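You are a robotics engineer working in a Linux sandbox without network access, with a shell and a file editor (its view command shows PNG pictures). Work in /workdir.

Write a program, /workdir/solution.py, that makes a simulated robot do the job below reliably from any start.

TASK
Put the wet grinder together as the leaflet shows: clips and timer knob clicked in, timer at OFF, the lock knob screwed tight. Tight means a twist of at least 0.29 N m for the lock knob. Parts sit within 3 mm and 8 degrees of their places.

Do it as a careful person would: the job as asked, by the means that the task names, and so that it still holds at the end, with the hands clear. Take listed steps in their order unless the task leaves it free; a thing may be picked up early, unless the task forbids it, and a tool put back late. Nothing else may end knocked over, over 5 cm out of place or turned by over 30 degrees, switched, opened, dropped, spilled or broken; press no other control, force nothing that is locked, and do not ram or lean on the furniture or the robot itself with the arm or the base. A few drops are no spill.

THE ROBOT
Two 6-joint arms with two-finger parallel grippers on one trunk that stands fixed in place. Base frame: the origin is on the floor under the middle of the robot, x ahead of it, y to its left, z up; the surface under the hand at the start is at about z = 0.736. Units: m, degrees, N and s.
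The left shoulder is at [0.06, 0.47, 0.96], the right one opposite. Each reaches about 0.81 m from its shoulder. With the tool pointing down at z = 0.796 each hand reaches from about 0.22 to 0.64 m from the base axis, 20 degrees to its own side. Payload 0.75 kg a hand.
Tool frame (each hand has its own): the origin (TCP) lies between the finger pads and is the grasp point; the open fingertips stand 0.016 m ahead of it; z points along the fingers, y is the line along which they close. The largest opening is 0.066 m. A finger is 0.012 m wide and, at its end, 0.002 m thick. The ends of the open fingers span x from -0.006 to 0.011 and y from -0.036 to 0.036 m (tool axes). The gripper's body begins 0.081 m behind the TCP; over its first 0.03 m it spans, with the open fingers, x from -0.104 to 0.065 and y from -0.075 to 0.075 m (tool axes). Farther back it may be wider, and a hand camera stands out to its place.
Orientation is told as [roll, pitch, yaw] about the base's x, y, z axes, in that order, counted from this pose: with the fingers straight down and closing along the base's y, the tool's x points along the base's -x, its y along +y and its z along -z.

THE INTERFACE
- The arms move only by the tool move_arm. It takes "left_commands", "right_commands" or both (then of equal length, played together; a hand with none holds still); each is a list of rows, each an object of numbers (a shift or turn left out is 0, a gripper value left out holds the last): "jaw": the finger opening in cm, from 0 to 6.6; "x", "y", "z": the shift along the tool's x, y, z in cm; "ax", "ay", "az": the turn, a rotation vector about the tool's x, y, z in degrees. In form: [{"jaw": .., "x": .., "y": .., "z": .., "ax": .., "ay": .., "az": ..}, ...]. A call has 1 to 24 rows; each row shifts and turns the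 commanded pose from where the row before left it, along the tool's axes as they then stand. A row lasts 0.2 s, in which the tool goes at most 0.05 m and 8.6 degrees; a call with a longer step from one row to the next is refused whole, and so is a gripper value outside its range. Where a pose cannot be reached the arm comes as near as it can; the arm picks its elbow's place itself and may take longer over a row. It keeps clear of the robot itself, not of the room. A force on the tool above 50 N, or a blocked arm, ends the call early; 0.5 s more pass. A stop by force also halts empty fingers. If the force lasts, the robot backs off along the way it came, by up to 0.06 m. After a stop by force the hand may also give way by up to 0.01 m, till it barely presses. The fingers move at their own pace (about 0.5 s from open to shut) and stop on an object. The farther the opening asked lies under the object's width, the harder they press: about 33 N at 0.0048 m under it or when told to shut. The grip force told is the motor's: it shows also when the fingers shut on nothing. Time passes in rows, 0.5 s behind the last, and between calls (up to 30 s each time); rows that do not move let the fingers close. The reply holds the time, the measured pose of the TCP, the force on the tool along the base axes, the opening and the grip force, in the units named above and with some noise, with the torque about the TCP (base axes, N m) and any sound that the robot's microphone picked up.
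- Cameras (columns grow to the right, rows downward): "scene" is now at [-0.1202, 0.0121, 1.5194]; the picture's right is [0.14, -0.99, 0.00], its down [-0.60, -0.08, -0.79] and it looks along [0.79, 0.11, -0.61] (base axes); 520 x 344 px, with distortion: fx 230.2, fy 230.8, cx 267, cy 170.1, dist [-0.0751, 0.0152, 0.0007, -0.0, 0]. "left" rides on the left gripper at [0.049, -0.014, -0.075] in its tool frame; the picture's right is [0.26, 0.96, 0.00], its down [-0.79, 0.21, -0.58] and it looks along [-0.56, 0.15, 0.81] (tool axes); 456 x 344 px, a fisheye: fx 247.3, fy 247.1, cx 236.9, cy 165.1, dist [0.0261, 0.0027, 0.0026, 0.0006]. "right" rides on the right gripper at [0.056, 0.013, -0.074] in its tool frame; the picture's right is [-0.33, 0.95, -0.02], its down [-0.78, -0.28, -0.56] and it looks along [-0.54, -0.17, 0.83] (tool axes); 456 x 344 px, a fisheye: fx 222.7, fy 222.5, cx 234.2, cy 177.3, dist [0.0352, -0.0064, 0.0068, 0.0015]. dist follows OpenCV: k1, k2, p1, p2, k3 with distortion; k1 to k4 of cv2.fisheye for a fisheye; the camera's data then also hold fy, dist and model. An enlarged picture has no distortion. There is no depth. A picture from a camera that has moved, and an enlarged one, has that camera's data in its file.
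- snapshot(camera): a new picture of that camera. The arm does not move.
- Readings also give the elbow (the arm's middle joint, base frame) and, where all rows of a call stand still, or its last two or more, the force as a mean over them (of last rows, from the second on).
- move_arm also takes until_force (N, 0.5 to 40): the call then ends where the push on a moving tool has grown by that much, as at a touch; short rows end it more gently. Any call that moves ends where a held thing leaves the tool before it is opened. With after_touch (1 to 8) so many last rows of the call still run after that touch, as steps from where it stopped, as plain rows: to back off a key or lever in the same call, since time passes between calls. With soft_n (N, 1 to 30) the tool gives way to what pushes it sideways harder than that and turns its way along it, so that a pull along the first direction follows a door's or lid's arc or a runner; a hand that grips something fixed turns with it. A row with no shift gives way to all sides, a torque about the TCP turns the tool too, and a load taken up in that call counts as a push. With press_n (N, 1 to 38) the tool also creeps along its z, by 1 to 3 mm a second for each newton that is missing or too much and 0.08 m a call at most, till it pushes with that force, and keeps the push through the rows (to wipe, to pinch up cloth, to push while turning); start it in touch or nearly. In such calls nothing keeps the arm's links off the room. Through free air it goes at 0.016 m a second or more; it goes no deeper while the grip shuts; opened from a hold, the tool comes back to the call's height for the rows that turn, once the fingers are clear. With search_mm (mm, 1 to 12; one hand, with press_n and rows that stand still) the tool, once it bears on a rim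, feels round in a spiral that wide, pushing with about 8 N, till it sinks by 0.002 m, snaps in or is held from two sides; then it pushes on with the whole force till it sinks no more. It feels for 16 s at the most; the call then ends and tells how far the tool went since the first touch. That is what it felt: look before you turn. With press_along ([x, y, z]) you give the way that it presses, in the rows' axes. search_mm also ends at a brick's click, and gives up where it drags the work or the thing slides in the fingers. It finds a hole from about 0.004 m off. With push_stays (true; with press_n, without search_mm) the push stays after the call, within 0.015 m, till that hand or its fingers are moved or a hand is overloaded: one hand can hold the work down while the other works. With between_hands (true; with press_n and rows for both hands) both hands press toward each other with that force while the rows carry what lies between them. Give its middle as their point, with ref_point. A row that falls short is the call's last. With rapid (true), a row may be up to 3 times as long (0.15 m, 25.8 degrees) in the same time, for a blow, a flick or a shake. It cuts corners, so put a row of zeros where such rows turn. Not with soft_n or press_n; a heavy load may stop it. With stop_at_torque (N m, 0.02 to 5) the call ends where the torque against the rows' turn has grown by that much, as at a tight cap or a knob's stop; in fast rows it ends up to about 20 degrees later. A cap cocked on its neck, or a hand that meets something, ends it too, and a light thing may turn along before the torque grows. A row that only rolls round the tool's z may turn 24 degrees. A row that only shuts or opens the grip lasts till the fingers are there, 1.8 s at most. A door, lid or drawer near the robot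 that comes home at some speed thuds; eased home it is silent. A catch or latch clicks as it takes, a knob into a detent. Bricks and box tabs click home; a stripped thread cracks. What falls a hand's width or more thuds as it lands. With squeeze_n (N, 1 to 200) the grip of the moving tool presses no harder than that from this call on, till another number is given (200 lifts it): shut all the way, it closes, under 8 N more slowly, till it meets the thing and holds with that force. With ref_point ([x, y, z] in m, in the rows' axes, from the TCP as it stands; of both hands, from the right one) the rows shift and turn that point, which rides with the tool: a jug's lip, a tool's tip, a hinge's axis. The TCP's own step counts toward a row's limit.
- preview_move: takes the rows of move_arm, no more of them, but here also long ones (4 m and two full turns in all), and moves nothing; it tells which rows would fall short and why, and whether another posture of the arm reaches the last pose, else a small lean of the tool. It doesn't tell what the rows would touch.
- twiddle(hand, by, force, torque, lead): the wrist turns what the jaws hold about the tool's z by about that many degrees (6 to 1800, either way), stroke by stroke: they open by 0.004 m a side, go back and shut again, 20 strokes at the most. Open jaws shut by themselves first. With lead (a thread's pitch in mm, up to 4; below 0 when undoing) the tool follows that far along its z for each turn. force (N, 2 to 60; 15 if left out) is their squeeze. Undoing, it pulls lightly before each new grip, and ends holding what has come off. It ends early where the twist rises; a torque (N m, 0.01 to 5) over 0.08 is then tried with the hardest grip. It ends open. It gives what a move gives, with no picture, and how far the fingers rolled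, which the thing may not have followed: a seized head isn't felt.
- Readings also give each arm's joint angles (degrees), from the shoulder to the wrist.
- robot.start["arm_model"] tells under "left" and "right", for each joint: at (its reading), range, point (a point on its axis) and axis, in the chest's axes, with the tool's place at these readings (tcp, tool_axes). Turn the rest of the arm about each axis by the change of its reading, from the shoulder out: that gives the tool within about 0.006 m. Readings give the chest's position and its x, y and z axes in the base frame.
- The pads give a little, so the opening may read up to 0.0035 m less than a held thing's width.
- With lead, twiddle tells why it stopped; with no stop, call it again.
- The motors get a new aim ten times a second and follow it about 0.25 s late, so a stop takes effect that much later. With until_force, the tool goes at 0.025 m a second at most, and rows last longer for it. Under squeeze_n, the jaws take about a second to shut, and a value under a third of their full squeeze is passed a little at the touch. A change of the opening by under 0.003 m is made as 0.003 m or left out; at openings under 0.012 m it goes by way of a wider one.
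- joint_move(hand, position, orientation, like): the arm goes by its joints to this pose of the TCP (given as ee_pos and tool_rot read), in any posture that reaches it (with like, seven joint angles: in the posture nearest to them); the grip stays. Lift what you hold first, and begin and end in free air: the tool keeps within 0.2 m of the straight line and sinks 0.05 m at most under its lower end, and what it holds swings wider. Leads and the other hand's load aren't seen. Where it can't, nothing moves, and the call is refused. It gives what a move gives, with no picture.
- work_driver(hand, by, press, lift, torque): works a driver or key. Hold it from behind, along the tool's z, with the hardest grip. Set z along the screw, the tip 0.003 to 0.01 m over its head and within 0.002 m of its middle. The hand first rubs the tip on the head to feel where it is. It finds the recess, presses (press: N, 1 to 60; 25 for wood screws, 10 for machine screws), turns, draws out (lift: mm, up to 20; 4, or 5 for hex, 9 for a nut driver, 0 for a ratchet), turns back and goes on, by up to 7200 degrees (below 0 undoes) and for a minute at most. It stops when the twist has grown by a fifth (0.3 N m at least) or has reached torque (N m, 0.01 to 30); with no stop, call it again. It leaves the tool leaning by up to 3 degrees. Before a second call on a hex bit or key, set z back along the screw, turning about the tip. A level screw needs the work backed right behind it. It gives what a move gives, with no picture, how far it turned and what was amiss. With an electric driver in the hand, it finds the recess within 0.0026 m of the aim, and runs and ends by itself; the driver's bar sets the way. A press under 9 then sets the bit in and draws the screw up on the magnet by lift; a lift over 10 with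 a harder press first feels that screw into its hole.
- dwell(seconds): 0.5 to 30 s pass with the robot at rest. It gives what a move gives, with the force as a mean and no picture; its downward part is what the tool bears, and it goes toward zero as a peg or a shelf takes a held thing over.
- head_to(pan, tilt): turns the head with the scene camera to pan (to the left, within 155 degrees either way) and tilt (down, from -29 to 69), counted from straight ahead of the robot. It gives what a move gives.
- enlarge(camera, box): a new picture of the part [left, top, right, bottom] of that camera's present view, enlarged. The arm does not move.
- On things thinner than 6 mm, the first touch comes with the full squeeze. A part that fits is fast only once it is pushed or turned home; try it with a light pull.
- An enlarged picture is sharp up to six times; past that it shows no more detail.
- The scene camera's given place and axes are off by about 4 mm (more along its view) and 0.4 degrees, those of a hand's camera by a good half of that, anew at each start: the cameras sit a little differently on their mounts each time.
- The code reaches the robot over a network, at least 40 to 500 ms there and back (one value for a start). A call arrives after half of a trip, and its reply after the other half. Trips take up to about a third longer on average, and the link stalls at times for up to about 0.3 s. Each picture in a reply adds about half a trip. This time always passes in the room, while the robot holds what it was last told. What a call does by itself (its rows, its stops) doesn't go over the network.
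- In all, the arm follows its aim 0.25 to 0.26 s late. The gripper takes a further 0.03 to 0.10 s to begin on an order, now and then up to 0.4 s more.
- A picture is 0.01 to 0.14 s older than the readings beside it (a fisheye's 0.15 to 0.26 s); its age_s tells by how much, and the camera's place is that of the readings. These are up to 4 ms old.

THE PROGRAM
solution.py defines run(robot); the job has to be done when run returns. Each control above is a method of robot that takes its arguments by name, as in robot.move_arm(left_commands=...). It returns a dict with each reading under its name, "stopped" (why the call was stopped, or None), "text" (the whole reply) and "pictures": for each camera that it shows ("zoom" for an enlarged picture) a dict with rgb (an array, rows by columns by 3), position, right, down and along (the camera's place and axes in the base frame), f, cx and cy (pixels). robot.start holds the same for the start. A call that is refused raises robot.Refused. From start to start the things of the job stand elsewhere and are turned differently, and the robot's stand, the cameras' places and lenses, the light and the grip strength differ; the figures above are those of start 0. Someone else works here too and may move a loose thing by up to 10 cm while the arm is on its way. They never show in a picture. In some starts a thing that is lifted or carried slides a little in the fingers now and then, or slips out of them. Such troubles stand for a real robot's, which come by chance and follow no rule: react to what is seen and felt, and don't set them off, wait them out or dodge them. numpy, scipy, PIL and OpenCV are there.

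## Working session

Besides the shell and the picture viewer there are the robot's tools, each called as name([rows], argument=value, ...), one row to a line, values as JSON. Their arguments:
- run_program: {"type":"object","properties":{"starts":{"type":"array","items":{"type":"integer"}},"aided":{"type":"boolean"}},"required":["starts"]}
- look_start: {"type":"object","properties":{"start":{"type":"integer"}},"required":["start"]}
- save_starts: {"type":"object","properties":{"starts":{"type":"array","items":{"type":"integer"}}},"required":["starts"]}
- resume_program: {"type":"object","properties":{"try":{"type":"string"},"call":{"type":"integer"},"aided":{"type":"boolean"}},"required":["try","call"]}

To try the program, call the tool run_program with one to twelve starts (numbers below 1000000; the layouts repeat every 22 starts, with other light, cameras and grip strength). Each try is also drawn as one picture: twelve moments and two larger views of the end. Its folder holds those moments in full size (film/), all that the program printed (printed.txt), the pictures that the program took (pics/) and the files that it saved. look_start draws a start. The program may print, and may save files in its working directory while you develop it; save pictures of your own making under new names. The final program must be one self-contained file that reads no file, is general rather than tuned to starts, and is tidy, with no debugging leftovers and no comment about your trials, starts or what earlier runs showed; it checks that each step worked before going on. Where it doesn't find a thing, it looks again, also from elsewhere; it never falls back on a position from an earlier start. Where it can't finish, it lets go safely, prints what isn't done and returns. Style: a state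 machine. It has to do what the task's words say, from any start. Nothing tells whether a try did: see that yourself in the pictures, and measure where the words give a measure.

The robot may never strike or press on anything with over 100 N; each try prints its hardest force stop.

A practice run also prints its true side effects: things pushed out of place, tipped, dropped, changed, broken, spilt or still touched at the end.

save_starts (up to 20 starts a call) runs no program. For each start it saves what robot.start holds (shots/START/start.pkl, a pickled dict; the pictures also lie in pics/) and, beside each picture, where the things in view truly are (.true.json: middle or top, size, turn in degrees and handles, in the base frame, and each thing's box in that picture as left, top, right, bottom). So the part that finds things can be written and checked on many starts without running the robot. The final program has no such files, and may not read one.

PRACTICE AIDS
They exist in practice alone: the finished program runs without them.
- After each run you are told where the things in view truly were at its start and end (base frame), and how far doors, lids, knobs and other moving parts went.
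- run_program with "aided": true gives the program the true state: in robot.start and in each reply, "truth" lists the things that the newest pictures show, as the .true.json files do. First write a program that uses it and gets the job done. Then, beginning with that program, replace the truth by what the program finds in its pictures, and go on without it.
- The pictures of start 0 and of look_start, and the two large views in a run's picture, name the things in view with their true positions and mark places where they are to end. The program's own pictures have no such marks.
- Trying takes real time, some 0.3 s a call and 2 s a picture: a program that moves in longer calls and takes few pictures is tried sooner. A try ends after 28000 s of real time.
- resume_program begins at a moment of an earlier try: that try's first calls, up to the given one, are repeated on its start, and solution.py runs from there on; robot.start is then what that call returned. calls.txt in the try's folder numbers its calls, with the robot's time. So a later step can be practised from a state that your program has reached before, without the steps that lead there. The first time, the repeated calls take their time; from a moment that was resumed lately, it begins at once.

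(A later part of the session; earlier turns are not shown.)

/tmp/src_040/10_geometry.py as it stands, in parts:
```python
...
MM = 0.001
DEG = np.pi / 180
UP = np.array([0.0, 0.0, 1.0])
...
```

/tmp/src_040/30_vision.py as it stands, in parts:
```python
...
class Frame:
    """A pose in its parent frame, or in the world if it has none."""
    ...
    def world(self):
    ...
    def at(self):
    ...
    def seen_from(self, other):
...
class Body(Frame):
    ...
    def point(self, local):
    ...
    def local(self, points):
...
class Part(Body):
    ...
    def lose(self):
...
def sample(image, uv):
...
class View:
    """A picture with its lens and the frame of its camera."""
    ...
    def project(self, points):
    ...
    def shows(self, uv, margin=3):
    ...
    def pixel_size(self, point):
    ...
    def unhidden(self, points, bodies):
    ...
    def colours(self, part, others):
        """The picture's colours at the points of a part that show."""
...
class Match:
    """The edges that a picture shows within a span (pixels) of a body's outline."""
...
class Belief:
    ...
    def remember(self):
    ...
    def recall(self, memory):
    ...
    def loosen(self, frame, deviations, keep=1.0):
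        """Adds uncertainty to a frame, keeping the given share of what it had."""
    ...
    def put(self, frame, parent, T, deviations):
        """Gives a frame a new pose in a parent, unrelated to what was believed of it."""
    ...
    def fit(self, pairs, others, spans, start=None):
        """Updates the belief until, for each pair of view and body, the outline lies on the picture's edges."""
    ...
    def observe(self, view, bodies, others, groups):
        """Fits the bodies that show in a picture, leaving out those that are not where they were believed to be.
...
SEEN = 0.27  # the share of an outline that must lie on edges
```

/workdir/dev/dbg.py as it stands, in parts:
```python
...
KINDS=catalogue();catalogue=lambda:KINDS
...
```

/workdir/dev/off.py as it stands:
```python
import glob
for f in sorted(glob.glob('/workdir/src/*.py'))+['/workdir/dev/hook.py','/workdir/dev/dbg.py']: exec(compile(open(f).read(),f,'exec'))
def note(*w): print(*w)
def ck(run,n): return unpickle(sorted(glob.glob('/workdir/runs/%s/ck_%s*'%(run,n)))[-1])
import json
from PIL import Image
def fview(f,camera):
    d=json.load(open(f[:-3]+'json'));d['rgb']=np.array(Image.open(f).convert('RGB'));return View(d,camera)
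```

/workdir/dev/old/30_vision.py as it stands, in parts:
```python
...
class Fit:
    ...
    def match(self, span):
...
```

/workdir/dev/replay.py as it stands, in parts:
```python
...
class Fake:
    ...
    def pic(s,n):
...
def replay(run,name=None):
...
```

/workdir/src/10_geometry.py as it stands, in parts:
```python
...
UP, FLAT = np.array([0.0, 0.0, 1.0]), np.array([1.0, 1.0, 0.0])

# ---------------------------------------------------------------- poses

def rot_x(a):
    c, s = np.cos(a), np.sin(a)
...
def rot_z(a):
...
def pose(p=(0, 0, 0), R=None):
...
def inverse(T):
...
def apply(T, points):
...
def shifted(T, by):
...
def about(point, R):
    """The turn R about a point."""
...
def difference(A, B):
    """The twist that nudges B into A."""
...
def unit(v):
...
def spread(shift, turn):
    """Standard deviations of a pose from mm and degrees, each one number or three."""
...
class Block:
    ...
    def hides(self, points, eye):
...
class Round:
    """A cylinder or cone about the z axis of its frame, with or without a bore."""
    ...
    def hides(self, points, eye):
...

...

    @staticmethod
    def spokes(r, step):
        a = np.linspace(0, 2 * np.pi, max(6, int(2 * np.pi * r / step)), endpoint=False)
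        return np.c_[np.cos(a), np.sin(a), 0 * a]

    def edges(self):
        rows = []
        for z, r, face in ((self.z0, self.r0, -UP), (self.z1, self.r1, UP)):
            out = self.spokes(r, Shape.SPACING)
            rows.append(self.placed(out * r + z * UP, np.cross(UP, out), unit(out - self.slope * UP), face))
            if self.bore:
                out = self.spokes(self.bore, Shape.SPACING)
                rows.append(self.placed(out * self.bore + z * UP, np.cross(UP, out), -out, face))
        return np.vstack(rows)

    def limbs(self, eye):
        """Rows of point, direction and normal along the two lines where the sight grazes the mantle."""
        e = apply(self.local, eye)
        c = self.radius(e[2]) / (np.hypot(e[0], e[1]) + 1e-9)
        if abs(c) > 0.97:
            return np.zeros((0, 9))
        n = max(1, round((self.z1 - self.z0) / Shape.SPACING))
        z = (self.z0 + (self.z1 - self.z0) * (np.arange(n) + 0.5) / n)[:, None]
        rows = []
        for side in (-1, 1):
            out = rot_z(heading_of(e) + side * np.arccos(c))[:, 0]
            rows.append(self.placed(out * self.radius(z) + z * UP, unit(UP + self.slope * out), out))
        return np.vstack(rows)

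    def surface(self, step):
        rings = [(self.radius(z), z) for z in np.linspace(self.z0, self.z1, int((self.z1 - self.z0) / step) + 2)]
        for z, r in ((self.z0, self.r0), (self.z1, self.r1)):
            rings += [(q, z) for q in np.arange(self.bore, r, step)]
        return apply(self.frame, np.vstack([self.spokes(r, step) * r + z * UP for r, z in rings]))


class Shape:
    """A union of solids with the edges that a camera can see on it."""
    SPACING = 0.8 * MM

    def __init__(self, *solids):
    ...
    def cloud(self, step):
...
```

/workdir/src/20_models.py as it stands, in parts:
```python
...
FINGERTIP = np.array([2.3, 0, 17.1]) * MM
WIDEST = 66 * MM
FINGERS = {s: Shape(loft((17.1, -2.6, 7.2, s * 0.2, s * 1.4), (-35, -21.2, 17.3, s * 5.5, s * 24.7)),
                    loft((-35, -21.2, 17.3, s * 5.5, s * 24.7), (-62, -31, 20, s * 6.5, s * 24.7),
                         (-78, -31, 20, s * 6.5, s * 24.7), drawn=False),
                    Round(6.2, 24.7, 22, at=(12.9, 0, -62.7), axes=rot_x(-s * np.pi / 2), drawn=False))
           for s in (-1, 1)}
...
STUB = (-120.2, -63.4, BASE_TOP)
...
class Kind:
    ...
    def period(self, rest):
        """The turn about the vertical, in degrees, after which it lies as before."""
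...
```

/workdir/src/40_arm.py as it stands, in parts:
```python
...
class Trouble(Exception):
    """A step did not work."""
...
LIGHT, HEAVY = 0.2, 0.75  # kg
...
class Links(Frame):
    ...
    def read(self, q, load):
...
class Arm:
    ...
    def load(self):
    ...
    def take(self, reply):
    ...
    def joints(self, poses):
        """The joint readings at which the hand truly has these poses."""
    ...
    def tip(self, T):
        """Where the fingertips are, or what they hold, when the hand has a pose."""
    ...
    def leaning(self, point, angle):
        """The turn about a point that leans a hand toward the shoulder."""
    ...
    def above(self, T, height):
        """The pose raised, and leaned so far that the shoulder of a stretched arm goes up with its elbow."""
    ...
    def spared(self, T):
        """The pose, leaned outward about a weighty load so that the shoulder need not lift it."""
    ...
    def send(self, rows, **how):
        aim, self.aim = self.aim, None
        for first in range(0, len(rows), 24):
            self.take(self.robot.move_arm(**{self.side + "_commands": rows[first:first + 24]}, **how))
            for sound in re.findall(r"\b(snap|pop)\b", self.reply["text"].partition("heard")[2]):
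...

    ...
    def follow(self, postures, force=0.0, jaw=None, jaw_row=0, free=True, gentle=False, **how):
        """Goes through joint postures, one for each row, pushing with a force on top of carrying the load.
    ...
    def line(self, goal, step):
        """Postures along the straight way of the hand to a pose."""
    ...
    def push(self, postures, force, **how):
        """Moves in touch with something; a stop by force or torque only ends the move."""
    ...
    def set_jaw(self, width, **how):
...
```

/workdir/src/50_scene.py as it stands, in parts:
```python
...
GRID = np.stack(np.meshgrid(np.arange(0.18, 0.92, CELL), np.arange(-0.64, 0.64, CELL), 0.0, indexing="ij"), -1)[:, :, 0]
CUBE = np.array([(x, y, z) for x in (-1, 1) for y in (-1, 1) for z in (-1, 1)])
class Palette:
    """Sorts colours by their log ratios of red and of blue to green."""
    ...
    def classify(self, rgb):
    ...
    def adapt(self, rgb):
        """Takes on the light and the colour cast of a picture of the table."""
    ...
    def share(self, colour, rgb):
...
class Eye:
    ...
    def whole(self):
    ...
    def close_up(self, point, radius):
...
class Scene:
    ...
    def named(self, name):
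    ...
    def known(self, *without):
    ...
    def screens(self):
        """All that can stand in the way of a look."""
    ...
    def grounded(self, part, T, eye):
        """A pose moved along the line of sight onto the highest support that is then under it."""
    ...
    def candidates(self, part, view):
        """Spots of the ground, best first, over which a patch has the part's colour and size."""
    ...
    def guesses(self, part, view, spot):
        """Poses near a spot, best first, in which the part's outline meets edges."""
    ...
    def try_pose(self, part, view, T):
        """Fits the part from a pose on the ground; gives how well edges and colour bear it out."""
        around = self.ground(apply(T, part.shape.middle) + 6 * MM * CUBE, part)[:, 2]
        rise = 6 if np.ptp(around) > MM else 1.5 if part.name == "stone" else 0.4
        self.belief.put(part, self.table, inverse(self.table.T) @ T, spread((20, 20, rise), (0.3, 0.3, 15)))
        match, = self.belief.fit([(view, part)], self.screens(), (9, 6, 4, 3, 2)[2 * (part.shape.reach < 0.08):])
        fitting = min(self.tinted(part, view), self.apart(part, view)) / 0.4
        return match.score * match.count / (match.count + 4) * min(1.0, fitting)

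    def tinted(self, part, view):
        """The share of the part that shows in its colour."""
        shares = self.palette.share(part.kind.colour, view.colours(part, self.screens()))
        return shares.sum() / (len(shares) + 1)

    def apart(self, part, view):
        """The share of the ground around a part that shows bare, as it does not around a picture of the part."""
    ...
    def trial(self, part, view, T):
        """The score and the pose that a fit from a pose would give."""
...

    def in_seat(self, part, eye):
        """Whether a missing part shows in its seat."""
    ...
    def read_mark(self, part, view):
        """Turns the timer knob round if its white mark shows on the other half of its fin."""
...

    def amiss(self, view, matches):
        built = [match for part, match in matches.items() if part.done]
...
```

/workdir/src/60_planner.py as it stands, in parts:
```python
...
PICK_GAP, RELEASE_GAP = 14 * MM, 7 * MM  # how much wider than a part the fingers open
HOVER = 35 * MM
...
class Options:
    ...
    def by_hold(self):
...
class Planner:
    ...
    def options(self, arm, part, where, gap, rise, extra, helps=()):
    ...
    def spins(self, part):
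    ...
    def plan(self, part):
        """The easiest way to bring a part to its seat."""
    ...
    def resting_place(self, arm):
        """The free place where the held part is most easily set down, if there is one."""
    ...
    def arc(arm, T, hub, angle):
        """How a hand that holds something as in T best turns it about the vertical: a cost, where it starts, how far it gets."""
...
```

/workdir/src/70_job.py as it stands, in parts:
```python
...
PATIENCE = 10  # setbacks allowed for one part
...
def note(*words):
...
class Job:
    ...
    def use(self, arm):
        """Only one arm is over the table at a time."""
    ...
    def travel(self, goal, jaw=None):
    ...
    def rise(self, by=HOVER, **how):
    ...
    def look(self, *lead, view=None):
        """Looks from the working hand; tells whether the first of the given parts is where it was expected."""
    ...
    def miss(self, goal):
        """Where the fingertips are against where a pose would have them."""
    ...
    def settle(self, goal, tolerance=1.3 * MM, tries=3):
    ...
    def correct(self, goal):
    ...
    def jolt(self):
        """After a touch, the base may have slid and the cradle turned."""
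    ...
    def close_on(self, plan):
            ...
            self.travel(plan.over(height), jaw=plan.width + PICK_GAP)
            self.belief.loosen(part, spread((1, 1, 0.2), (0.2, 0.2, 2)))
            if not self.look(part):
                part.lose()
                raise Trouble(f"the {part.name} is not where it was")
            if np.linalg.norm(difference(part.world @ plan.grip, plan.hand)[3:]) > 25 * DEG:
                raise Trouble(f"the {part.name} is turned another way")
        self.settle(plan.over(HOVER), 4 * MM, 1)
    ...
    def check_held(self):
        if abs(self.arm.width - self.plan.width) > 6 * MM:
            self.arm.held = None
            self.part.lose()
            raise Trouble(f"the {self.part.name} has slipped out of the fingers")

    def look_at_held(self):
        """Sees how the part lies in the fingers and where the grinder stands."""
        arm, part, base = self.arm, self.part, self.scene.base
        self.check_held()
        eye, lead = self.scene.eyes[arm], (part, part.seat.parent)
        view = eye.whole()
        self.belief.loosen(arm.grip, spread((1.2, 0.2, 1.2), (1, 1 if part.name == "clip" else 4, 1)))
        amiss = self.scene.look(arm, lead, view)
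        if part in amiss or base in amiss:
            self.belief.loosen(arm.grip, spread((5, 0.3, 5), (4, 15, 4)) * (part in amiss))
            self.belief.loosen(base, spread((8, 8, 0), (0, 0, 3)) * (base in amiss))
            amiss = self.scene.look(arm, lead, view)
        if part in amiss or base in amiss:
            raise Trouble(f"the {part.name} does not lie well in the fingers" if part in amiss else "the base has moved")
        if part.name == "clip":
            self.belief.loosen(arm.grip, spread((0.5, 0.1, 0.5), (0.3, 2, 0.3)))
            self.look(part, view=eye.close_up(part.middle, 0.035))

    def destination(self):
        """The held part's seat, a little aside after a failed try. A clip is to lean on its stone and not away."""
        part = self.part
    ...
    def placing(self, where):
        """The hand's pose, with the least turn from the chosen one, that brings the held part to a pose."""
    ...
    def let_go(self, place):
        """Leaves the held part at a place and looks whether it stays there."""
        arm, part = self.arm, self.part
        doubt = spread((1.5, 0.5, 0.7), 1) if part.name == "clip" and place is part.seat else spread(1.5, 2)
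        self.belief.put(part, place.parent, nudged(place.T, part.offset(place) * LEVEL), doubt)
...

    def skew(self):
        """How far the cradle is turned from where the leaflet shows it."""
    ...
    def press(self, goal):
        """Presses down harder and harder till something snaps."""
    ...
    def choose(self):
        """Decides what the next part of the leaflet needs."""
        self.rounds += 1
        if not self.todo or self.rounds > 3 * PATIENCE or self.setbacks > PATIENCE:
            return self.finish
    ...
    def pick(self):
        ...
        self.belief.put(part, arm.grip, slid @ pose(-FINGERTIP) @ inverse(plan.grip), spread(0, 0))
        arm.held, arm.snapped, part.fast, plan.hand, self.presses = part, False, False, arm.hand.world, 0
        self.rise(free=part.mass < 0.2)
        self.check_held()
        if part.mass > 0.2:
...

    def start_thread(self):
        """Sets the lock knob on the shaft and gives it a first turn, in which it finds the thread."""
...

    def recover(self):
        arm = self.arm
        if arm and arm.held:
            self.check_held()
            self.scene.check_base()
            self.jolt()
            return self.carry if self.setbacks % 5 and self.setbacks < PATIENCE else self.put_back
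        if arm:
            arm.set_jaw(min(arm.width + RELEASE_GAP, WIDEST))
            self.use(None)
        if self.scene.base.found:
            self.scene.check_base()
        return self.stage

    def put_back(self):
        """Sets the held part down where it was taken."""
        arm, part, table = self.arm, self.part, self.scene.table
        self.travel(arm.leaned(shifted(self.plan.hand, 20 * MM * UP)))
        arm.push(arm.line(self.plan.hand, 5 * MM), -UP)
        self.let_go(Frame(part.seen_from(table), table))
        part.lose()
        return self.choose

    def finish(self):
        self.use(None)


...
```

```bash
cd /workdir && cat > /tmp/e5.py <<'EOF'
from rep import rep,between
f='src/70_job.py'
rep(f,'''            self.belief.loosen(part, spread((1, 1, 0.2), (0.2, 0.2, 2)))
            if not self.look(part):
                part.lose()
                raise Trouble(f"the {part.name} is not where it was")
            if np.linalg.norm(difference(part.world @ plan.grip, plan.hand)[3:]) > 25 * DEG:
                raise Trouble(f"the {part.name} is turned another way")''',
'''            if not self.scene.inspect(arm, part):
                part.lose()
                raise Trouble(f"the {part.name} is not where it was")
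            if (np.abs(difference(part.world @ plan.grip, plan.hand)) > spread(30, (8, 8, 25))).any():
                raise Trouble(f"the {part.name} lies another way")''')
between(f,'    def look_at_held(self):','    def destination(','''    def look_at_held(self):
        """Sees where the grinder stands and how the part lies in the fingers; tells whether that could be made out."""
        arm, part, scene = self.arm, self.part, self.scene
        self.check_held()
        eye, lead = scene.eyes[arm], (part, part.seat.parent)
        view = eye.whole()
        self.belief.loosen(arm.grip, spread((1.2, 0.2, 1.2), (1, 1 if part.name == "clip" else 4, 1)))
        amiss = scene.look(arm, lead, view)
        if part in amiss:
            self.belief.loosen(arm.grip, spread((5, 0.3, 5), (4, 15, 4)))
        if scene.base in amiss:
            scene.check_base()
        if part in amiss or scene.base in amiss:
            amiss = scene.look(arm, lead, view)
        if part.name == "clip" and part not in amiss:
            self.belief.loosen(arm.grip, spread((0.5, 0.1, 0.5), (0.3, 2, 0.3)))
            self.look(part, view=eye.close_up(part.middle, 0.035))
        return part not in amiss

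''')
rep(f,'''    def skew(self):''','''    def lower(self, goal, room, step):
        """Lowers the held part to a pose, wiggling a light one where it catches; tells whether it got there."""
        arm, ring = self.arm, Round.spokes(1, 0.8)
        for attempt in range(2 if arm.load > LIGHT else 3):
            if attempt and arm.load < LIGHT:
                touching = shifted(goal, (self.miss(goal)[2] - MM) * UP)
                arm.push(np.array([arm.joints(shifted(touching, 0.7 * MM * attempt * way)) for way in ring]), attempt * ring - UP)
            arm.push(arm.line(shifted(goal, -2 * MM * UP), step), -2 * UP)
            note("insert", attempt, self.miss(goal) / MM, arm.force)
            if self.miss(goal)[2] < room:
                return True
        return False

    def skew(self):''')
between(f,'        self.rise(free=part.mass < 0.2)','    def start_thread(','''        self.rise(free=arm.load < LIGHT)
        self.check_held()
        return self.carry

    def carry(self):
        arm, part, self.stage = self.arm, self.part, self.carry
        if self.plan.stopover is not None:
            return self.set_aside
        self.bearing = self.planner.placing(arm, part.seat.world, part.entry + 7 * MM)
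        if self.bearing is None:
            return self.put_back
        if part.name == "lock knob":
            _, self.bearing, self.spin = self.planner.arc(arm, self.bearing, part.seat.at, -np.pi)
        goal = arm.above(self.bearing, self.planner.rise(part))
        self.travel(arm.leaning(arm.tip(goal), 1.5 * DEG * arm.load) @ goal)
        return self.align

    def set_aside(self):
        """Lays the part down where it can be taken in a better hold or by the other hand."""
        arm, table, where = self.arm, self.scene.table, self.plan.stopover
        self.bearing = self.planner.placing(arm, where, HOVER)
        if self.bearing is None:
            return self.put_back
        self.travel(arm.above(self.bearing, 20 * MM))
        self.look_at_held()
        arm.push(arm.line(shifted(self.placing(where), -1.5 * MM * UP), 6 * MM), -UP)
        self.let_go(Frame(inverse(table.world) @ where, table))
        return self.choose

    def align(self):
        """Brings the held part exactly over its seat."""
        arm, part, self.stage = self.arm, self.part, self.align
        self.belief.loosen(self.scene.base, spread((0.3, 0.3, 0.1), (0, 0, 0.2)))
        if part.shape.reach > 0.12:
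            self.scene.check_base()
        for _ in range(4):
            if not self.look_at_held() or self.planner.placing(arm, part.seat.world, 0) is None:
                return self.put_back
            goal = arm.above(self.placing(self.destination()), part.entry + 7 * MM)
            twist = difference(goal, arm.hand.world)
            note("align", twist / spread(1, 1), difference(self.arm.grip.T, pose(FINGERTIP)) / spread(1, 1))
            if (np.abs(twist) < spread((4, 4, 12), 4.5)).all():
                break
            self.correct(arm.spared(goal))
        self.settle(goal, (1 + 0.5 * arm.load) * MM)
        return self.start_thread if part.name == "lock knob" else self.insert

    def insert(self):
        """Lowers the part into its seat. One that is well on its way and nearly there may slide the rest by itself."""
        arm, part = self.arm, self.part
        goal, long = self.placing(self.destination()), part.entry > 40 * MM
        on_shaft = long and self.lower(arm.above(goal, part.entry - 26 * MM), 10 * MM, 5 * MM)
        down = (on_shaft or not long) and self.lower(goal, 4 * MM, (5 + 4 * long) * MM)
        if not down and self.miss(goal)[2] > min(part.entry - 14 * MM, 0.05 + arm.load):
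            arm.push(arm.line(arm.spared(arm.above(goal, part.entry + 7 * MM)), 6 * MM), 0)
            raise Trouble(f"the {part.name} does not go into its place")
        if part.name == "timer knob":
            self.press(goal)
        return self.release

''')
rep(f,'''        self.rounds += 1
        if not self.todo''','''        self.rounds, self.stage = self.rounds + 1, self.choose
        if not self.todo''',
'''            self.arm.held = None
            self.part.lose()''','''            self.arm.held, self.stage = None, self.choose
            self.part.lose()''',
'''        arm.held = None
        arm.follow(arm.q[None]''','''        arm.held, self.stage = None, self.choose
        arm.follow(arm.q[None]''',
'''plan.hand, self.presses = part, False, False, arm.hand.world, 0
''','''plan.hand, self.presses = part, False, False, arm.hand.world, 0
        self.stage = self.carry
''',
'''        arm, part, self.stage = self.arm, self.part, self.carry
        if self.plan.stopover''','''        arm, part = self.arm, self.part
        if self.plan.stopover''')
between(f,'    def recover(self):','    def finish(self):','''    def recover(self):
        arm = self.arm
        if arm and arm.held:
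            self.check_held()
            self.scene.check_base()
            self.jolt()
            return self.stage if self.setbacks % 5 and self.setbacks < PATIENCE else self.put_back
        if arm:
            arm.set_jaw(min(arm.width + RELEASE_GAP, WIDEST))
            self.use(None)
        if self.scene.base.found:
            self.scene.check_base()
        return self.stage

    def put_back(self):
        """Sets the held part down on a free place, or else where it was taken."""
        arm, part, table, self.stage = self.arm, self.part, self.scene.table, self.put_back
        self.plan.stopover = self.planner.resting_place(arm)
        if self.plan.stopover is not None:
            return self.set_aside
        self.travel(arm.above(self.plan.hand, 20 * MM))
        arm.push(arm.line(self.plan.hand, 5 * MM), -UP)
        self.let_go(Frame(part.seen_from(table), table))
        return self.choose

''')
f='src/50_scene.py'
between(f,'    def amiss(self, view, matches):',None,'''    def inspect(self, arm, part):
        """Looks at a part that is about to be taken, which may have been nudged or lie tilted; tells whether it is there."""
        view, memory, results = self.eyes[arm].whole(), self.belief.remember(), []
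        for handicap, doubt in ((0, spread((1, 1, 0.2), (0.2, 0.2, 2))), (0.15, spread((5, 5, 3), (12, 12, 8)))):
            self.belief.recall(memory)
            self.belief.loosen(part, doubt)
            there = (self.base if part.done else part) not in self.look(arm, [part], view)
            score = Match(view, part, self.screens(), 1).score - handicap
            results.append((there and (score > 0.35 or not handicap), score, self.belief.remember()))
            if part.done or score > 0.6:
                break
        there, _, memory = max(results, key=lambda result: result[:2])
        self.belief.recall(memory)
        return there

    def amiss(self, view, matches):
        built = [match for part, match in matches.items() if part.done]
        amiss = [self.base] * int(sum(match.count * (match.score - SEEN) for match in built) < -8)
        return amiss + [part for part, match in matches.items() if not part.done
                        and (match.score < SEEN or part.name == "clip" and self.tinted(part, view) < 0.42)]

    def check_base(self):
        """Looks whether the base has moved, and finds it again if it has."""
        view = self.head.close_up(self.base.middle, 0.3)
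        built, memory, fits = [part for part in self.parts if part.done], self.belief.remember(), []
        for shift, turn in ((0.5, 0.3), (15, 4), (45, 10)):
            self.belief.recall(memory)
            self.belief.loosen(self.base, spread((shift, shift, 0), (0, 0, turn)))
            matches = self.belief.observe(view, built, self.screens(), [])
            fits.append((sum(match.count * match.score for match in matches.values()) - shift, self.belief.remember()))
            if self.base in matches and matches[self.base].score > 0.7:
                break
        self.belief.recall(max(fits, key=lambda fit: fit[0])[1])
''')
EOF
PYTHONPATH=tools python /tmp/e5.py; cat dev/replay.py; cat > /tmp/t.py <<'EOF'
exec(open('/workdir/dev/off.py').read())
# clip colour features in all hand looks of run 040
import re as _re
rows=[]
clip=Part(KINDS[6])
for s in range(12):
    d='runs/040_start%d'%s
    calls=pickle.load(open(d+'/calls.pkl','rb'))
    for f in sorted(glob.glob(d+'/w*.pkl')):
        w=pickle.load(open(f,'rb'));n=int(f[-7:-4])
        cl=[b for b in w['bodies'] if b[1]=='clip' and b[4] is not None]
        if not cl or w['lens']['lens']!='fisheye': continue
        rows.append((s,n,w['state'],len(cl)))
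print(len(rows),rows[:5]);print(open('runs/040_start3/calls.txt').read()[:600])
EOF
python /tmp/t.py; ls runs/040_start3/pics | head -40 | tr '\n' ' '
```

```text
# replays a run's recorded replies offline: J=replay('038_start7') or replay(run,'ckname')
exec(open('/workdir/dev/off.py').read())
import json
class Fake:
    class Refused(Exception): pass
    def __init__(s,run,after=0):
        d='/workdir/runs/'+run;L=pickle.load(open(d+'/calls.pkl','rb'))
        s.start=pickle.load(open(d+'/start.pkl' if os.path.exists(d+'/start.pkl') else '/workdir/shots/%s/start.pkl'%run.split('start')[1],'rb'))
        P=[f for f in sorted(glob.glob(d+'/pics/*.png'),key=lambda f:int(f.split('/')[-1].split('_')[0])) if '/000_' not in f]
        N=[n for n,k,_,_ in L if k in('snapshot','enlarge')];s.P=dict(zip(N,P[-len(N):]));s.L=[l for l in L if l[0]>after]
    def pic(s,n):
        f=s.P[n];p=json.load(open(f[:-3]+'json'));p=p.get('camera',p) if isinstance(p.get('camera'),dict) else p;p['rgb']=cv2.imread(f)[...,::-1].copy();return p
    def __getattr__(s,k):
        def f(**kw):
            n,kk,_,r=s.L.pop(0);assert k==kk,(n,k,kk);s.n=n
            if n in s.P: r['pictures']={'zoom' if k=='enlarge' else kw['camera']:s.pic(n)}
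            return r
        return f
Belief.observe=_ob;Job.step=lambda self,state:state()
def replay(run,name=None):
    if name is None: return Job(Fake(run))
    J=ck(run,name);J.robot.r=Fake(run,J.robot.n);return J
258 [(0, 23, 'calibrate', 1), (0, 28, 'calibrate', 2), (0, 35, 'calibrate', 2), (0, 37, 'calibrate', 2), (0, 48, 'pull_base', 1)]
1 2.3 s joint_move
2 4.2 s joint_move
3 5.7 s head_to
4 6.0 s snapshot
5 6.6 s enlarge
6 7.3 s enlarge
7 9.4 s enlarge
8 10.2 s enlarge
9 12.7 s enlarge
10 15.1 s enlarge
11 15.8 s enlarge
12 23.7 s move_arm
13 24.1 s snapshot
14 25.4 s enlarge
15 26.2 s enlarge
16 27.0 s enlarge
17 27.8 s enlarge
18 28.6 s enlarge
19 31.6 s move_arm
20 31.9 s snapshot
21 35.2 s move_arm
22 35.6 s snapshot
23 38.9 s move_arm
24 39.3 s snapshot
25 40.4 s enlarge
26 41.1 s enlarge
27 42.1 s enlarge
28 45.8 s move_arm
29 46.9 s joint_move
30 49.8 s move_arm
31 50.2 s snapshot
32 53.5 s move_arm
33 53.9 s snapshot
000_left.json 000_left.png 000_right.json 000_right.png 000_scene.json 000_scene.png 005_scene.json 005_scene.png 006_zoom.json 006_zoom.png 007_zoom.json 007_zoom.png 008_zoom.json 008_zoom.png 009_zoom.json 009_zoom.png 010_zoom.json 010_zoom.png 012_zoom.json 012_zoom.png 013_zoom.json 013_zoom.png 016_left.json 016_left.png 017_zoom.json 017_zoom.png 018_zoom.json 018_zoom.png 019_zoom.json 019_zoom.png 020_zoom.json 020_zoom.png 021_zoom.json 021_zoom.png 024_left.json 024_left.png 026_left.json 026_left.png 029_left.json 029_left.png 
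```

```bash
cd /workdir && cat > /tmp/t.py <<'EOF'
exec(open('/workdir/dev/replay.py').read())
rows=[];clip=Part(KINDS[6]);pal=Palette()
for s in range(12):
    d='runs/040_start%d'%s;F=Fake(d[5:])
    for f in sorted(glob.glob(d+'/w*.pkl')):
        w=pickle.load(open(f,'rb'));n=int(f[-7:-4])
        cl=[b for b in w['bodies'] if b[1]=='clip' and b[4] is not None]
        if not cl or w['lens']['lens']!='fisheye' or n not in F.P: continue
        v=None
        for b in cl:
            clip.T=b[2];clip.scale=w['scale']
            if np.linalg.norm(clip.at-w['cam'][:3,3])>.19: continue
            v=v or View(F.pic(n),Frame(w['cam']))
            fing=[Body(FINGERS[k],w['hand']@pose((0,k*w['width']/2,0))) for k in(-1,1)]
            pts,eye=clip.cloud()/clip.scale,clip.local(v.camera.at);pts=pts[~clip.shape.hides(pts+MM*unit(eye-pts),eye)]
            pts=pts[v.unhidden(clip.point(pts),fing)]
            if len(pts)<10: continue
            rgb=sample(v.rgb,v.project(clip.point(pts)));head=pts[:,2]>11.8*MM
            err=min([np.linalg.norm(clip.middle-t['centre']) for t in w['truth'] or [] if t['name']=='axle clip'] or [1])
            hue,sh=pal.classify(rgb)
            print(s,n,w['state'],b[3],'sc %.2f err %.0f'%(b[4],err*1000),'all %.2f head y %.2f y+w %.2f'%(sh[:,3].mean(),sh[head,3].mean(),sh[head][:,[0,3]].sum(1).mean()),np.median(hue[head],0).round(2),'tongue %.2f'%(sh[~head][:,[0,3]].sum(1).mean() if (~head).any() else -1))
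EOF
python /tmp/t.py 2>&1 | grep -v Warn | head -70
```

```text
  print(s,n,w['state'],b[3],'sc %.2f err %.0f'%(b[4],err*1000),'all %.2f head y %.2f y+w %.2f'%(sh[:,3].mean(),sh[head,3].mean(),sh[head][:,[0,3]].sum(1).mean()),np.median(hue[head],0).round(2),'tongue %.2f'%(sh[~head][:,[0,3]].sum(1).mean() if (~head).any() else -1))
  ret = ret.dtype.type(ret / rcount)
  return _methods._mean(a, axis=axis, dtype=dtype,
  ret = um.true_divide(
0 72 pick  sc 0.77 err 6 all 0.02 head y 0.06 y+w 1.00 [ 0.15 -0.45] tongue 0.09
2 51 pick  sc 0.81 err 3 all 0.67 head y 0.81 y+w 0.99 [ 0.35 -0.9 ] tongue 0.96
2 67 pick  sc 0.65 err 2 all 0.76 head y 0.95 y+w 0.99 [ 0.37 -1.11] tongue 0.90
2 97 pick  sc 0.78 err 3 all 0.67 head y 0.88 y+w 1.00 [ 0.35 -1.34] tongue 0.93
3 292 pick  sc 0.69 err 3 all 0.34 head y 0.46 y+w 0.99 [ 0.19 -0.67] tongue 0.49
3 292 pick  sc 0.68 err 4 all 0.75 head y 0.93 y+w 1.00 [ 0.27 -1.15] tongue 0.99
3 338 pick  sc 0.61 err 3 all 0.37 head y 0.87 y+w 0.99 [ 0.26 -1.07] tongue 0.75
3 338 pick  sc 0.69 err 4 all 0.64 head y 0.65 y+w 1.00 [ 0.32 -0.82] tongue 0.97
3 366 put_back  sc 0.65 err 4 all 0.49 head y 0.91 y+w 1.00 [ 0.19 -1.09] tongue 0.58
3 366 put_back  sc 0.68 err 5 all 0.64 head y 0.64 y+w 0.99 [ 0.28 -0.72] tongue 0.97
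3 373 pick  sc 0.71 err 5 all 0.56 head y 0.57 y+w 0.87 [ 0.26 -0.76] tongue 0.86
3 422 pick  sc 0.71 err 4 all 0.64 head y 0.99 y+w 1.00 [ 0.3  -1.77] tongue 0.78
3 430 set_aside grip sc 0.69 err 2 all 0.58 head y 0.92 y+w 1.00 [ 0.32 -1.79] tongue 0.76
3 436 set_aside  sc 0.71 err 4 all 0.46 head y 0.97 y+w 1.00 [ 0.16 -1.7 ] tongue 0.37
3 447 pick  sc 0.75 err 4 all 0.30 head y 0.30 y+w 0.95 [ 0.15 -0.59] tongue 1.00
3 456 pick  sc 0.77 err 4 all 0.26 head y 0.27 y+w 0.99 [ 0.17 -0.63] tongue 1.00
3 465 pick  sc 0.72 err 4 all 0.27 head y 0.27 y+w 0.97 [ 0.15 -0.64] tongue 1.00
3 474 pick  sc 0.73 err 4 all 0.28 head y 0.28 y+w 0.99 [ 0.17 -0.62] tongue 1.00
3 483 pick  sc 0.68 err 4 all 0.26 head y 0.26 y+w 0.99 [ 0.18 -0.61] tongue 1.00
3 740 align  sc 0.60 err 2 all 0.60 head y 0.77 y+w 0.99 [ 0.31 -1.41] tongue 0.40
3 746 align  sc 0.60 err 2 all 0.60 head y 0.76 y+w 0.99 [ 0.31 -1.61] tongue 0.40
3 754 align  sc 0.62 err 2 all 0.61 head y 0.77 y+w 0.99 [ 0.31 -1.64] tongue 0.44
3 762 align  sc 0.63 err 2 all 0.60 head y 0.76 y+w 0.99 [ 0.26 -1.66] tongue 0.45
3 773 release  sc 0.61 err 3 all 0.60 head y 0.77 y+w 1.00 [ 0.32 -1.79] tongue 0.35
4 214 pick  sc 0.69 err 3 all 0.41 head y 0.71 y+w 0.99 [ 0.24 -0.84] tongue 0.74
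4 214 pick  sc 0.68 err 3 all 0.42 head y 0.71 y+w 0.99 [ 0.24 -0.84] tongue 0.74
4 225 pick  sc 0.79 err 2 all 0.87 head y 0.94 y+w 0.99 [ 0.28 -0.89] tongue 0.98
4 225 pick  sc 0.73 err 2 all 0.63 head y 0.80 y+w 0.99 [ 0.27 -0.78] tongue 0.61
4 231 align grip sc 0.69 err 2 all 0.54 head y 0.65 y+w 0.99 [ 0.25 -0.76] tongue 0.29
4 234 align grip sc 0.73 err 2 all 0.30 head y 0.36 y+w 0.99 [ 0.22 -0.6 ] tongue 0.13
4 237 align grip sc 0.63 err 3 all 0.63 head y 0.76 y+w 0.99 [ 0.25 -0.76] tongue 0.35
4 240 align grip sc 0.71 err 3 all 0.29 head y 0.35 y+w 0.99 [ 0.22 -0.58] tongue 0.16
4 243 align grip sc 0.63 err 2 all 0.61 head y 0.73 y+w 0.99 [ 0.25 -0.77] tongue 0.30
4 246 align grip sc 0.69 err 2 all 0.30 head y 0.36 y+w 0.99 [ 0.22 -0.56] tongue 0.11
4 253 put_back  sc 0.81 err 3 all 0.89 head y 0.95 y+w 0.99 [ 0.29 -0.9 ] tongue 0.98
4 253 put_back  sc 0.72 err 3 all 0.63 head y 0.81 y+w 0.99 [ 0.27 -0.78] tongue 0.61
4 260 pick  sc 0.82 err 2 all 0.84 head y 0.90 y+w 0.99 [ 0.26 -0.87] tongue 0.98
4 260 pick  sc 0.74 err 2 all 0.62 head y 0.80 y+w 0.99 [ 0.27 -0.77] tongue 0.60
4 266 align grip sc 0.62 err 2 all 0.54 head y 0.61 y+w 0.99 [ 0.25 -0.71] tongue 0.36
4 274 put_back  sc 0.81 err 2 all 0.86 head y 0.93 y+w 0.99 [ 0.27 -0.88] tongue 0.99
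4 274 put_back  sc 0.73 err 3 all 0.64 head y 0.81 y+w 0.99 [ 0.27 -0.77] tongue 0.61
4 276 pick  sc 0.76 err 3 all 0.53 head y 0.70 y+w 0.99 [ 0.25 -0.73] tongue 0.51
4 281 set_aside grip sc 0.73 err 2 all 0.65 head y 0.82 y+w 0.98 [ 0.24 -0.8 ] tongue 0.13
4 287 set_aside  sc 0.81 err 2 all 0.61 head y 0.81 y+w 0.91 [ 0.24 -0.96] tongue 0.16
4 471 align  sc 0.70 err 2 all 0.25 head y 0.49 y+w 0.97 [ 0.21 -0.69] tongue 0.38
4 482 release  sc 0.72 err 2 all 0.27 head y 0.52 y+w 0.98 [ 0.21 -0.71] tongue 0.41
6 53 pick  sc 0.70 err 3 all 0.60 head y 0.87 y+w 1.00 [ 0.2  -0.92] tongue 0.69
6 132 pick  sc 0.71 err 3 all 0.22 head y 0.07 y+w 0.98 [ 0.12 -0.52] tongue 0.56
7 76 pick  sc 0.81 err 4 all 0.22 head y 0.81 y+w 0.99 [ 0.23 -0.75] tongue 0.55
7 76 pick  sc 0.84 err 5 all 0.88 head y 0.92 y+w 1.00 [ 0.29 -1.2 ] tongue 0.98
8 52 pick  sc -0.09 err 35 all 0.12 head y 0.03 y+w 0.49 [ 0.37 -0.37] tongue 0.97
8 61 pick  sc -0.05 err 36 all 0.41 head y 0.35 y+w 0.56 [ 0.35 -0.48] tongue 0.96
8 61 pick  sc -0.08 err 8 all 0.16 head y 0.19 y+w 0.90 [ 0.36 -0.42] tongue 0.89
8 116 pick  sc 0.01 err 7 all 0.21 head y 0.23 y+w 0.84 [ 0.37 -0.42] tongue 0.89
8 132 put_back  sc 0.01 err 7 all 0.21 head y 0.22 y+w 0.85 [ 0.38 -0.42] tongue 0.91
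9 145 pick  sc 0.58 err 4 all 0.84 head y 0.96 y+w 1.00 [ 0.31 -1.22] tongue 0.96
10 128 pick  sc 0.72 err 1 all 0.35 head y 0.38 y+w 0.99 [ 0.25 -0.57] tongue 0.88
10 149 pick  sc 0.79 err 2 all 0.70 head y 0.70 y+w 0.99 [ 0.33 -0.78] tongue -1.00
11 54 pick  sc 0.92 err 1 all 0.01 head y nan y+w nan [nan nan] tongue 0.46
11 54 pick  sc 0.73 err 2 all 0.63 head y 0.95 y+w 0.97 [ 0.4  -0.89] tongue 0.56
11 98 pick  sc 0.76 err 1 all 0.72 head y 0.97 y+w 0.98 [ 0.36 -0.96] tongue 0.56
11 107 pick  sc 0.76 err 1 all 0.24 head y 0.32 y+w 0.97 [ 0.17 -0.49] tongue 0.38
11 107 pick  sc 0.69 err 1 all 0.33 head y 0.48 y+w 0.97 [ 0.32 -0.63] tongue 0.53
11 187 pick  sc 0.78 err 1 all 0.56 head y 0.76 y+w 0.98 [ 0.35 -0.86] tongue 0.53
11 187 pick  sc 0.50 err 1 all 0.65 head y 0.76 y+w 0.95 [ 0.38 -0.76] tongue 0.95
11 193 set_aside grip sc 0.80 err 3 all 0.65 head y 0.88 y+w 1.00 [ 0.36 -1.19] tongue 0.14
```

```bash
cd /workdir && cat > /tmp/e6.py <<'EOF'
from rep import rep,between
f='src/50_scene.py'
rep(f,'''        return amiss + [part for part, match in matches.items() if not part.done
                        and (match.score < SEEN or part.name == "clip" and self.tinted(part, view) < 0.42)]''',
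'''        colourless = [part for part in self.named("clip") if part in matches and self.tinted(part, view, "wood") < 0.45]
        return amiss + [part for part, match in matches.items() if not part.done and (match.score < SEEN or part in colourless)]''',
'''    def tinted(self, part, view):
        """The share of the part that shows in its colour."""
        shares = self.palette.share(part.kind.colour, view.colours(part, self.screens()))
        return shares.sum() / (len(shares) + 1)
''','''    def tinted(self, part, view, *also):
        """The share of the part that shows in its colour."""
        rgb = view.colours(part, self.screens())
        return sum(self.palette.share(colour, rgb).sum() for colour in (part.kind.colour, *also)) / (len(rgb) + 1)

    def stub_shows(self, view):
        """Whether the base has its dark timer stub where its pose would put it."""
        inner, outer = (np.median(sample(view.rgb, view.project(self.base.point(MM * (STUB + r * Round.spokes(1, 0.3))))))
                        for r in (4.5, 11))
        return inner < 0.7 * outer
''',
'''        fitting = min(self.tinted(part, view), self.apart(part, view)) / 0.4
''','''        fitting = min(self.tinted(part, view), self.apart(part, view)) / 0.4
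        if part is self.base and not self.stub_shows(view):
            fitting = min(fitting, 0.6)
''',
'''        rise = 6 if np.ptp(around) > MM else 1.5 if part.name == "stone" else 0.4
        self.belief.put(part, self.table, inverse(self.table.T) @ T, spread((20, 20, rise), (0.3, 0.3, 15)))''',
'''        rise = 6 if np.ptp(around) > MM else 1.5 if part.name == "stone" else 0.4
        tilt = 10 if np.ptp(around) > MM and part.last_seen else 0.3
        self.belief.put(part, self.table, inverse(self.table.T) @ T, spread((20, 20, rise), (tilt, tilt, 15)))''',
'''        around = self.ground(apply(T, part.shape.middle) + 6 * MM * CUBE, part)[:, 2]''',
'''        radius = part.shape.half[:2].min() * 0.8 if part.last_seen and part.shape.reach < 0.08 else 6 * MM
        around = self.ground(apply(T, part.shape.middle) + radius * CUBE, part)[:, 2]''')
between(f,'    @staticmethod\n    def rivals(','    def in_seat(','''    @staticmethod
    def rivals(part, view, T):
        """Turned or shifted poses that are easily mistaken for a given one."""
        angles = [a for a in (-12, 12, 90, 180, 270) if abs(a) < part.kind.period(np.eye(3))]
        pivots = [apply(T, part.shape.middle), T[:3, 3]][:1 + (np.linalg.norm(part.shape.middle[:2]) > MM)]
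        aside = 0.1 * part.shape.reach * unit((T[:3, 3] - view.camera.at) * FLAT)
        return [about(pivot, rot_z(a * DEG)) @ T for pivot in pivots for a in angles] + [shifted(T, s * aside) for s in (-1, 1)]

    def search(self, eye, wide):
        """Looks for all the parts that are missing."""
        if self.known() == self.parts:
            return
        ground = self.ground(GRID[self.table_area][::3])
        self.palette = eye.palette = Palette()
        self.palette.adapt(sample(wide.rgb, wide.project(ground[wide.shows(wide.project(ground))])))
        views = []
        for part in sorted((p for p in self.parts if not p.found), key=lambda p: -p.shape.reach):
            near = part.seat and any(np.linalg.norm((point - part.seat.at)[:2]) < 0.03 for point in part.last_seen)
            part.found = bool(near and self.in_seat(part, eye) or self.on_ground(part, eye, wide, views))

    def on_ground(self, part, eye, wide, views):
        """Whether a missing part shows lying somewhere. The close-ups that this takes are added to the views."""
        best, reach = (0, None, None), part.shape.reach
        for spot in self.candidates(part, wide):
            middle = spot + part.shape.half[2] * UP
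            radius = max(1.15 * reach, reach + 0.02, 0.15 * np.linalg.norm(middle - eye.camera.at))
            view = next((v for v, r in views if r < 1.4 * radius
                         and v.shows(v.project(middle), 1.1 * reach / v.pixel_size(middle))), None)
            if view is None:
                view = eye.close_up(middle, radius)
                views.append((view, radius))
            part.parent, part.scale = None, self.belief.scale
            best = max([best] + [self.trial(part, view, T) for T in self.guesses(part, view, spot)], key=first)
            if best[0] > 0.55:
                break
        before = 0.25
        while best[0] > before + 0.03:
            before, view, T = best
            best = max([best] + [self.trial(part, view, rival) for rival in self.rivals(part, view, T)], key=first)
        score, view, T = best
        if score > 0.44:
            self.try_pose(part, view, self.grounded(part, T, view.camera.at))
            self.read_mark(part, view)
        return score > 0.44

''')
rep('src/10_geometry.py','''import re
''','''import re
from operator import itemgetter
''','''

# ---------------------------------------------------------------- poses''','''first = itemgetter(0)


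# ---------------------------------------------------------------- poses''')
rep('src/40_arm.py','''        for first in range(0, len(rows), 24):
            self.take(self.robot.move_arm(**{self.side + "_commands": rows[first:first + 24]}, **how))''','''        for k in range(0, len(rows), 24):
            self.take(self.robot.move_arm(**{self.side + "_commands": rows[k:k + 24]}, **how))''')
EOF
PYTHONPATH=tools python /tmp/e6.py; sed -n 8,16p src/10_geometry.py; ls dev shots | tr '\n' ' '
```

```text
MM = 0.001
DEG = np.pi / 180
UP, FLAT = np.array([0.0, 0.0, 1.0]), np.array([1.0, 1.0, 0.0])
first = itemgetter(0)


# ---------------------------------------------------------------- poses

dev: ba.py base0.py cal.py cal11.pkl cal11b.pkl col.py dbg.py dims.py e1.py e10.py e2.py e3.py e4.py e5.py e6.py e7.py e8.py e9.py fing.py hook.py kin.py kmod.py lag.py lag2.py off.py old par.json par.py par2.json pre.py replay.py sim.py sizes.py skip.py t1.py t2.py util.py  shots: 0 1 10 11 2 3 4 5 6 7 8 9 
```

```bash
cd /workdir && ls runs/040_start4/ck_* | sed 's/.*ck_//' | grep -i "clip\|lock" | tr '\n' ' '; echo; ls runs/040_start11/ck_* | sed 's/.*ck_//' | grep -i "stone\|clip\|lock" | tr '\n' ' '; cat > /tmp/t.py <<'EOF'
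exec(open('/workdir/dev/off.py').read())
def diag(J):
    S,P,p=J.scene,J.planner,J.part
    print(p.name,p.at.round(3),'R',p.world[:3,2].round(2),'D',[round(float(np.linalg.norm((S.base.at-a.root[:3,3])[:2])),3) for a in J.arms],'Dp',[round(float(np.linalg.norm((p.at-a.root[:3,3])[:2])),3) for a in J.arms])
    own=np.array([h.cost for h in p.kind.holds]);print('own',own.round(1))
    for a in J.arms:
        o=P.options(a,p,p.world,PICK_GAP,HOVER,0*own);print(a.side,'take0',o.cost.min(1).round(1));print('  take',o.by_hold().round(1))
        o=P.options(a,p,p.seat.world,RELEASE_GAP,p.entry+.007,own,P.spins(p));print('  seat0',o.cost.min(1).round(1));print('  seat',o.by_hold().round(1))
diag(ck('040_start4','287_choose'));diag(ck('040_start11','177_choose'))
EOF
python /tmp/t.py
```

```text
212_choose_clip.pkl clip.pkl 214_recover_clip.pkl 218_choose_clip.pkl 218_find_clip.pkl 223_choose_clip.pkl clip.pkl 229_carry_clip.pkl 230_align_clip.pkl 234_recover_clip.pkl 235_carry_clip.pkl 236_align_clip.pkl 240_recover_clip.pkl 241_carry_clip.pkl 242_align_clip.pkl 246_recover_clip.pkl clip.pkl 253_choose_clip.pkl 253_find_clip.pkl 258_choose_clip.pkl clip.pkl 264_carry_clip.pkl 265_align_clip.pkl 267_recover_clip.pkl clip.pkl 274_choose_clip.pkl 274_finish_clip.pkl clip.pkl 279_carry_clip.pkl 279_set_aside_clip.pkl 287_choose_clip.pkl 287_recover_clip.pkl 291_choose_clip.pkl 291_recover_clip.pkl 292_choose_clip.pkl 292_recover_clip.pkl 293_choose_clip.pkl 293_recover_clip.pkl 294_choose_clip.pkl 294_recover_clip.pkl 295_choose_clip.pkl 295_finish_clip.pkl 386_choose_lock.pkl lock.pkl 391_carry_lock.pkl 392_align_lock.pkl 395_recover_lock.pkl 396_carry_lock.pkl 397_align_lock.pkl 401_start_thread_lock.pkl 402_recover_lock.pkl 403_carry_lock.pkl 404_align_lock.pkl 405_recover_lock.pkl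 406_carry_lock.pkl 407_align_lock.pkl 408_recover_lock.pkl lock.pkl 415_choose_lock.pkl 415_find_lock.pkl 421_choose_lock.pkl lock.pkl 426_carry_lock.pkl 428_align_lock.pkl 434_start_thread_lock.pkl 435_recover_lock.pkl lock.pkl 443_choose_lock.pkl 443_finish_lock.pkl 
139_choose_stone.pkl 139_turn_cradle_stone.pkl 147_choose_stone.pkl stone.pkl 154_carry_stone.pkl 156_align_stone.pkl 162_insert_stone.pkl 164_recover_stone.pkl 165_carry_stone.pkl 166_align_stone.pkl 172_insert_stone.pkl 173_release_stone.pkl 177_choose_stone.pkl 177_recover_stone.pkl off_stone.pkl 181_choose_stone.pkl 181_recover_stone.pkl 182_choose_stone.pkl 182_recover_stone.pkl 183_choose_stone.pkl 183_recover_stone.pkl 184_choose_stone.pkl 184_recover_stone.pkl 185_choose_clip.pkl 185_choose_stone.pkl 185_finish_stone.pkl clip.pkl 191_carry_clip.pkl 191_set_aside_clip.pkl 199_choose_clip.pkl 199_recover_clip.pkl 203_choose_clip.pkl 203_recover_clip.pkl 204_choose_clip.pkl 204_recover_clip.pkl 205_choose_clip.pkl 205_recover_clip.pkl 206_choose_clip.pkl 206_recover_clip.pkl 207_choose_clip.pkl 207_finish_clip.pkl clip.pkl 212_carry_clip.pkl 212_set_aside_clip.pkl 220_choose_clip.pkl 220_recover_clip.pkl 224_choose_clip.pkl 224_recover_clip.pkl 225_choose_clip.pkl 225_recover_clip.pkl 226_choose_clip.pkl 226_recover_clip.pkl 227_choose_clip.pkl 227_recover_clip.pkl 228_choose_clip.pkl 228_finish_clip.pkl 342_choose_lock.pkl lock.pkl 349_carry_lock.pkl 351_align_lock.pkl 352_recover_lock.pkl 353_carry_lock.pkl 354_align_lock.pkl 355_recover_lock.pkl 356_carry_lock.pkl 357_align_lock.pkl 358_recover_lock.pkl 359_carry_lock.pkl 360_align_lock.pkl 361_recover_lock.pkl lock.pkl 369_choose_lock.pkl 369_find_lock.pkl 374_choose_lock.pkl lock.pkl 380_carry_lock.pkl 382_align_lock.pkl 383_recover_lock.pkl lock.pkl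 391_choose_lock.pkl 391_finish_lock.pkl clip [ 0.352 -0.095  0.821] R [-1.   -0.   -0.01] D [0.586, 0.614] Dp [0.637, 0.475]
own [ 0.2  0.1  0.   0.   0.   0.   0.   0.1  0.2  0.   0.   0.1  0.1  0.2  0.2  0.2  0.2  0.4  0.4  0.5  0.5  0.6  0.6 21.6 21.6 22.2 22.2 23.1 23.1 24.  24.  25.1 25.1 26.2 26.2 27.6 27.6 29.  29.
 30.6 30.6]
left take0 [inf inf inf inf inf inf inf inf inf inf inf inf inf inf inf 0.7 inf 0.6 0.5 0.6 0.4 0.5 0.4 0.4 0.4 0.8 0.8 inf inf inf inf inf inf inf inf inf inf inf inf inf inf]
  take [inf inf inf inf inf inf inf inf inf inf inf inf inf inf inf inf inf inf inf inf inf inf inf inf inf inf inf inf inf inf inf inf inf inf inf inf inf inf inf inf inf]
  seat0 [ 1.9  1.8  1.8  1.7  1.6  1.6  1.6  1.7  1.7  1.8  1.6  1.8  1.7  1.9  1.8  2.   1.9  1.5  1.8  1.1  1.2  1.   1.  21.9 21.9 22.6 22.7 23.6 23.7 24.7 24.9 25.9 26.2  inf  inf  inf  inf  inf  inf
  inf  inf]
  seat [2.8 2.1 2.1 2.8 5.1 6.  4.1 3.2 4.1 1.8 2.3 2.2 2.5 3.  3.4 inf inf 1.5 inf 1.1 inf 1.  inf inf inf inf inf inf inf inf inf inf inf inf inf inf inf inf inf inf inf]
right take0 [1.3 1.4 1.4 1.5 0.8 0.8 0.7 0.7 0.7 1.4 0.7 1.4 0.7 1.3 0.7 1.2 0.6 1.1 0.6 1.  0.6 0.9 0.5 0.4 0.3 0.2 0.2 0.1 0.2 0.  0.2 0.  0.3 0.  0.4 0.  0.5 0.  0.5 0.1 0.5]
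  take [inf inf inf inf inf inf inf inf inf inf inf inf inf inf inf inf inf inf inf inf inf inf inf inf inf inf inf inf inf inf inf inf inf inf inf inf inf inf inf inf inf]
  seat0 [ 0.9  0.9  0.8  0.3  0.   0.   0.   0.1  0.2  0.8  0.   0.9  0.1  0.9  0.2  0.9  0.3  1.   0.4  1.1  0.5  1.2  0.7 22.4 22.4 23.3 23.6 24.5 25.1 25.6 26.2 26.8 27.4  inf  inf  inf  inf  inf  inf
  inf  inf]
  seat [inf inf 1.6 1.5 3.5 5.  3.5 inf inf 2.5 1.9 inf inf inf inf inf inf inf inf inf inf 4.3 inf inf inf inf inf inf inf inf inf inf inf inf inf inf inf inf inf inf inf]
stone [ 0.519 -0.213  0.781] R [ 0. -0.  1.] D [0.597, 0.647] Dp [0.823, 0.526]
own [0.4 0.3 0.2 0.1 0.1 0.1 0.  0.  0.  0.  0.  0.1 0.1 0.1 0.2 0.3 0.4]
left take0 [inf inf inf inf inf inf inf inf inf inf inf inf inf inf inf inf inf]
  take [inf inf inf inf inf inf inf inf inf inf inf inf inf inf inf inf inf]Traceback (most recent call last):
  File "/tmp/t.py", line 9, in <module>
    diag(ck('040_start4','287_choose'));diag(ck('040_start11','177_choose'))
                                        ~~~~^^^^^^^^^^^^^^^^^^^^^^^^^^^^^^^^
  File "/tmp/t.py", line 8, in diag
    o=P.options(a,p,p.seat.world,RELEASE_GAP,p.entry+.007,own,P.spins(p));print('  seat0',o.cost.min(1).round(1));print('  seat',o.by_hold().round(1))
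                    ^^^^^^^^^^^^
AttributeError: 'NoneType' object has no attribute 'world'
```

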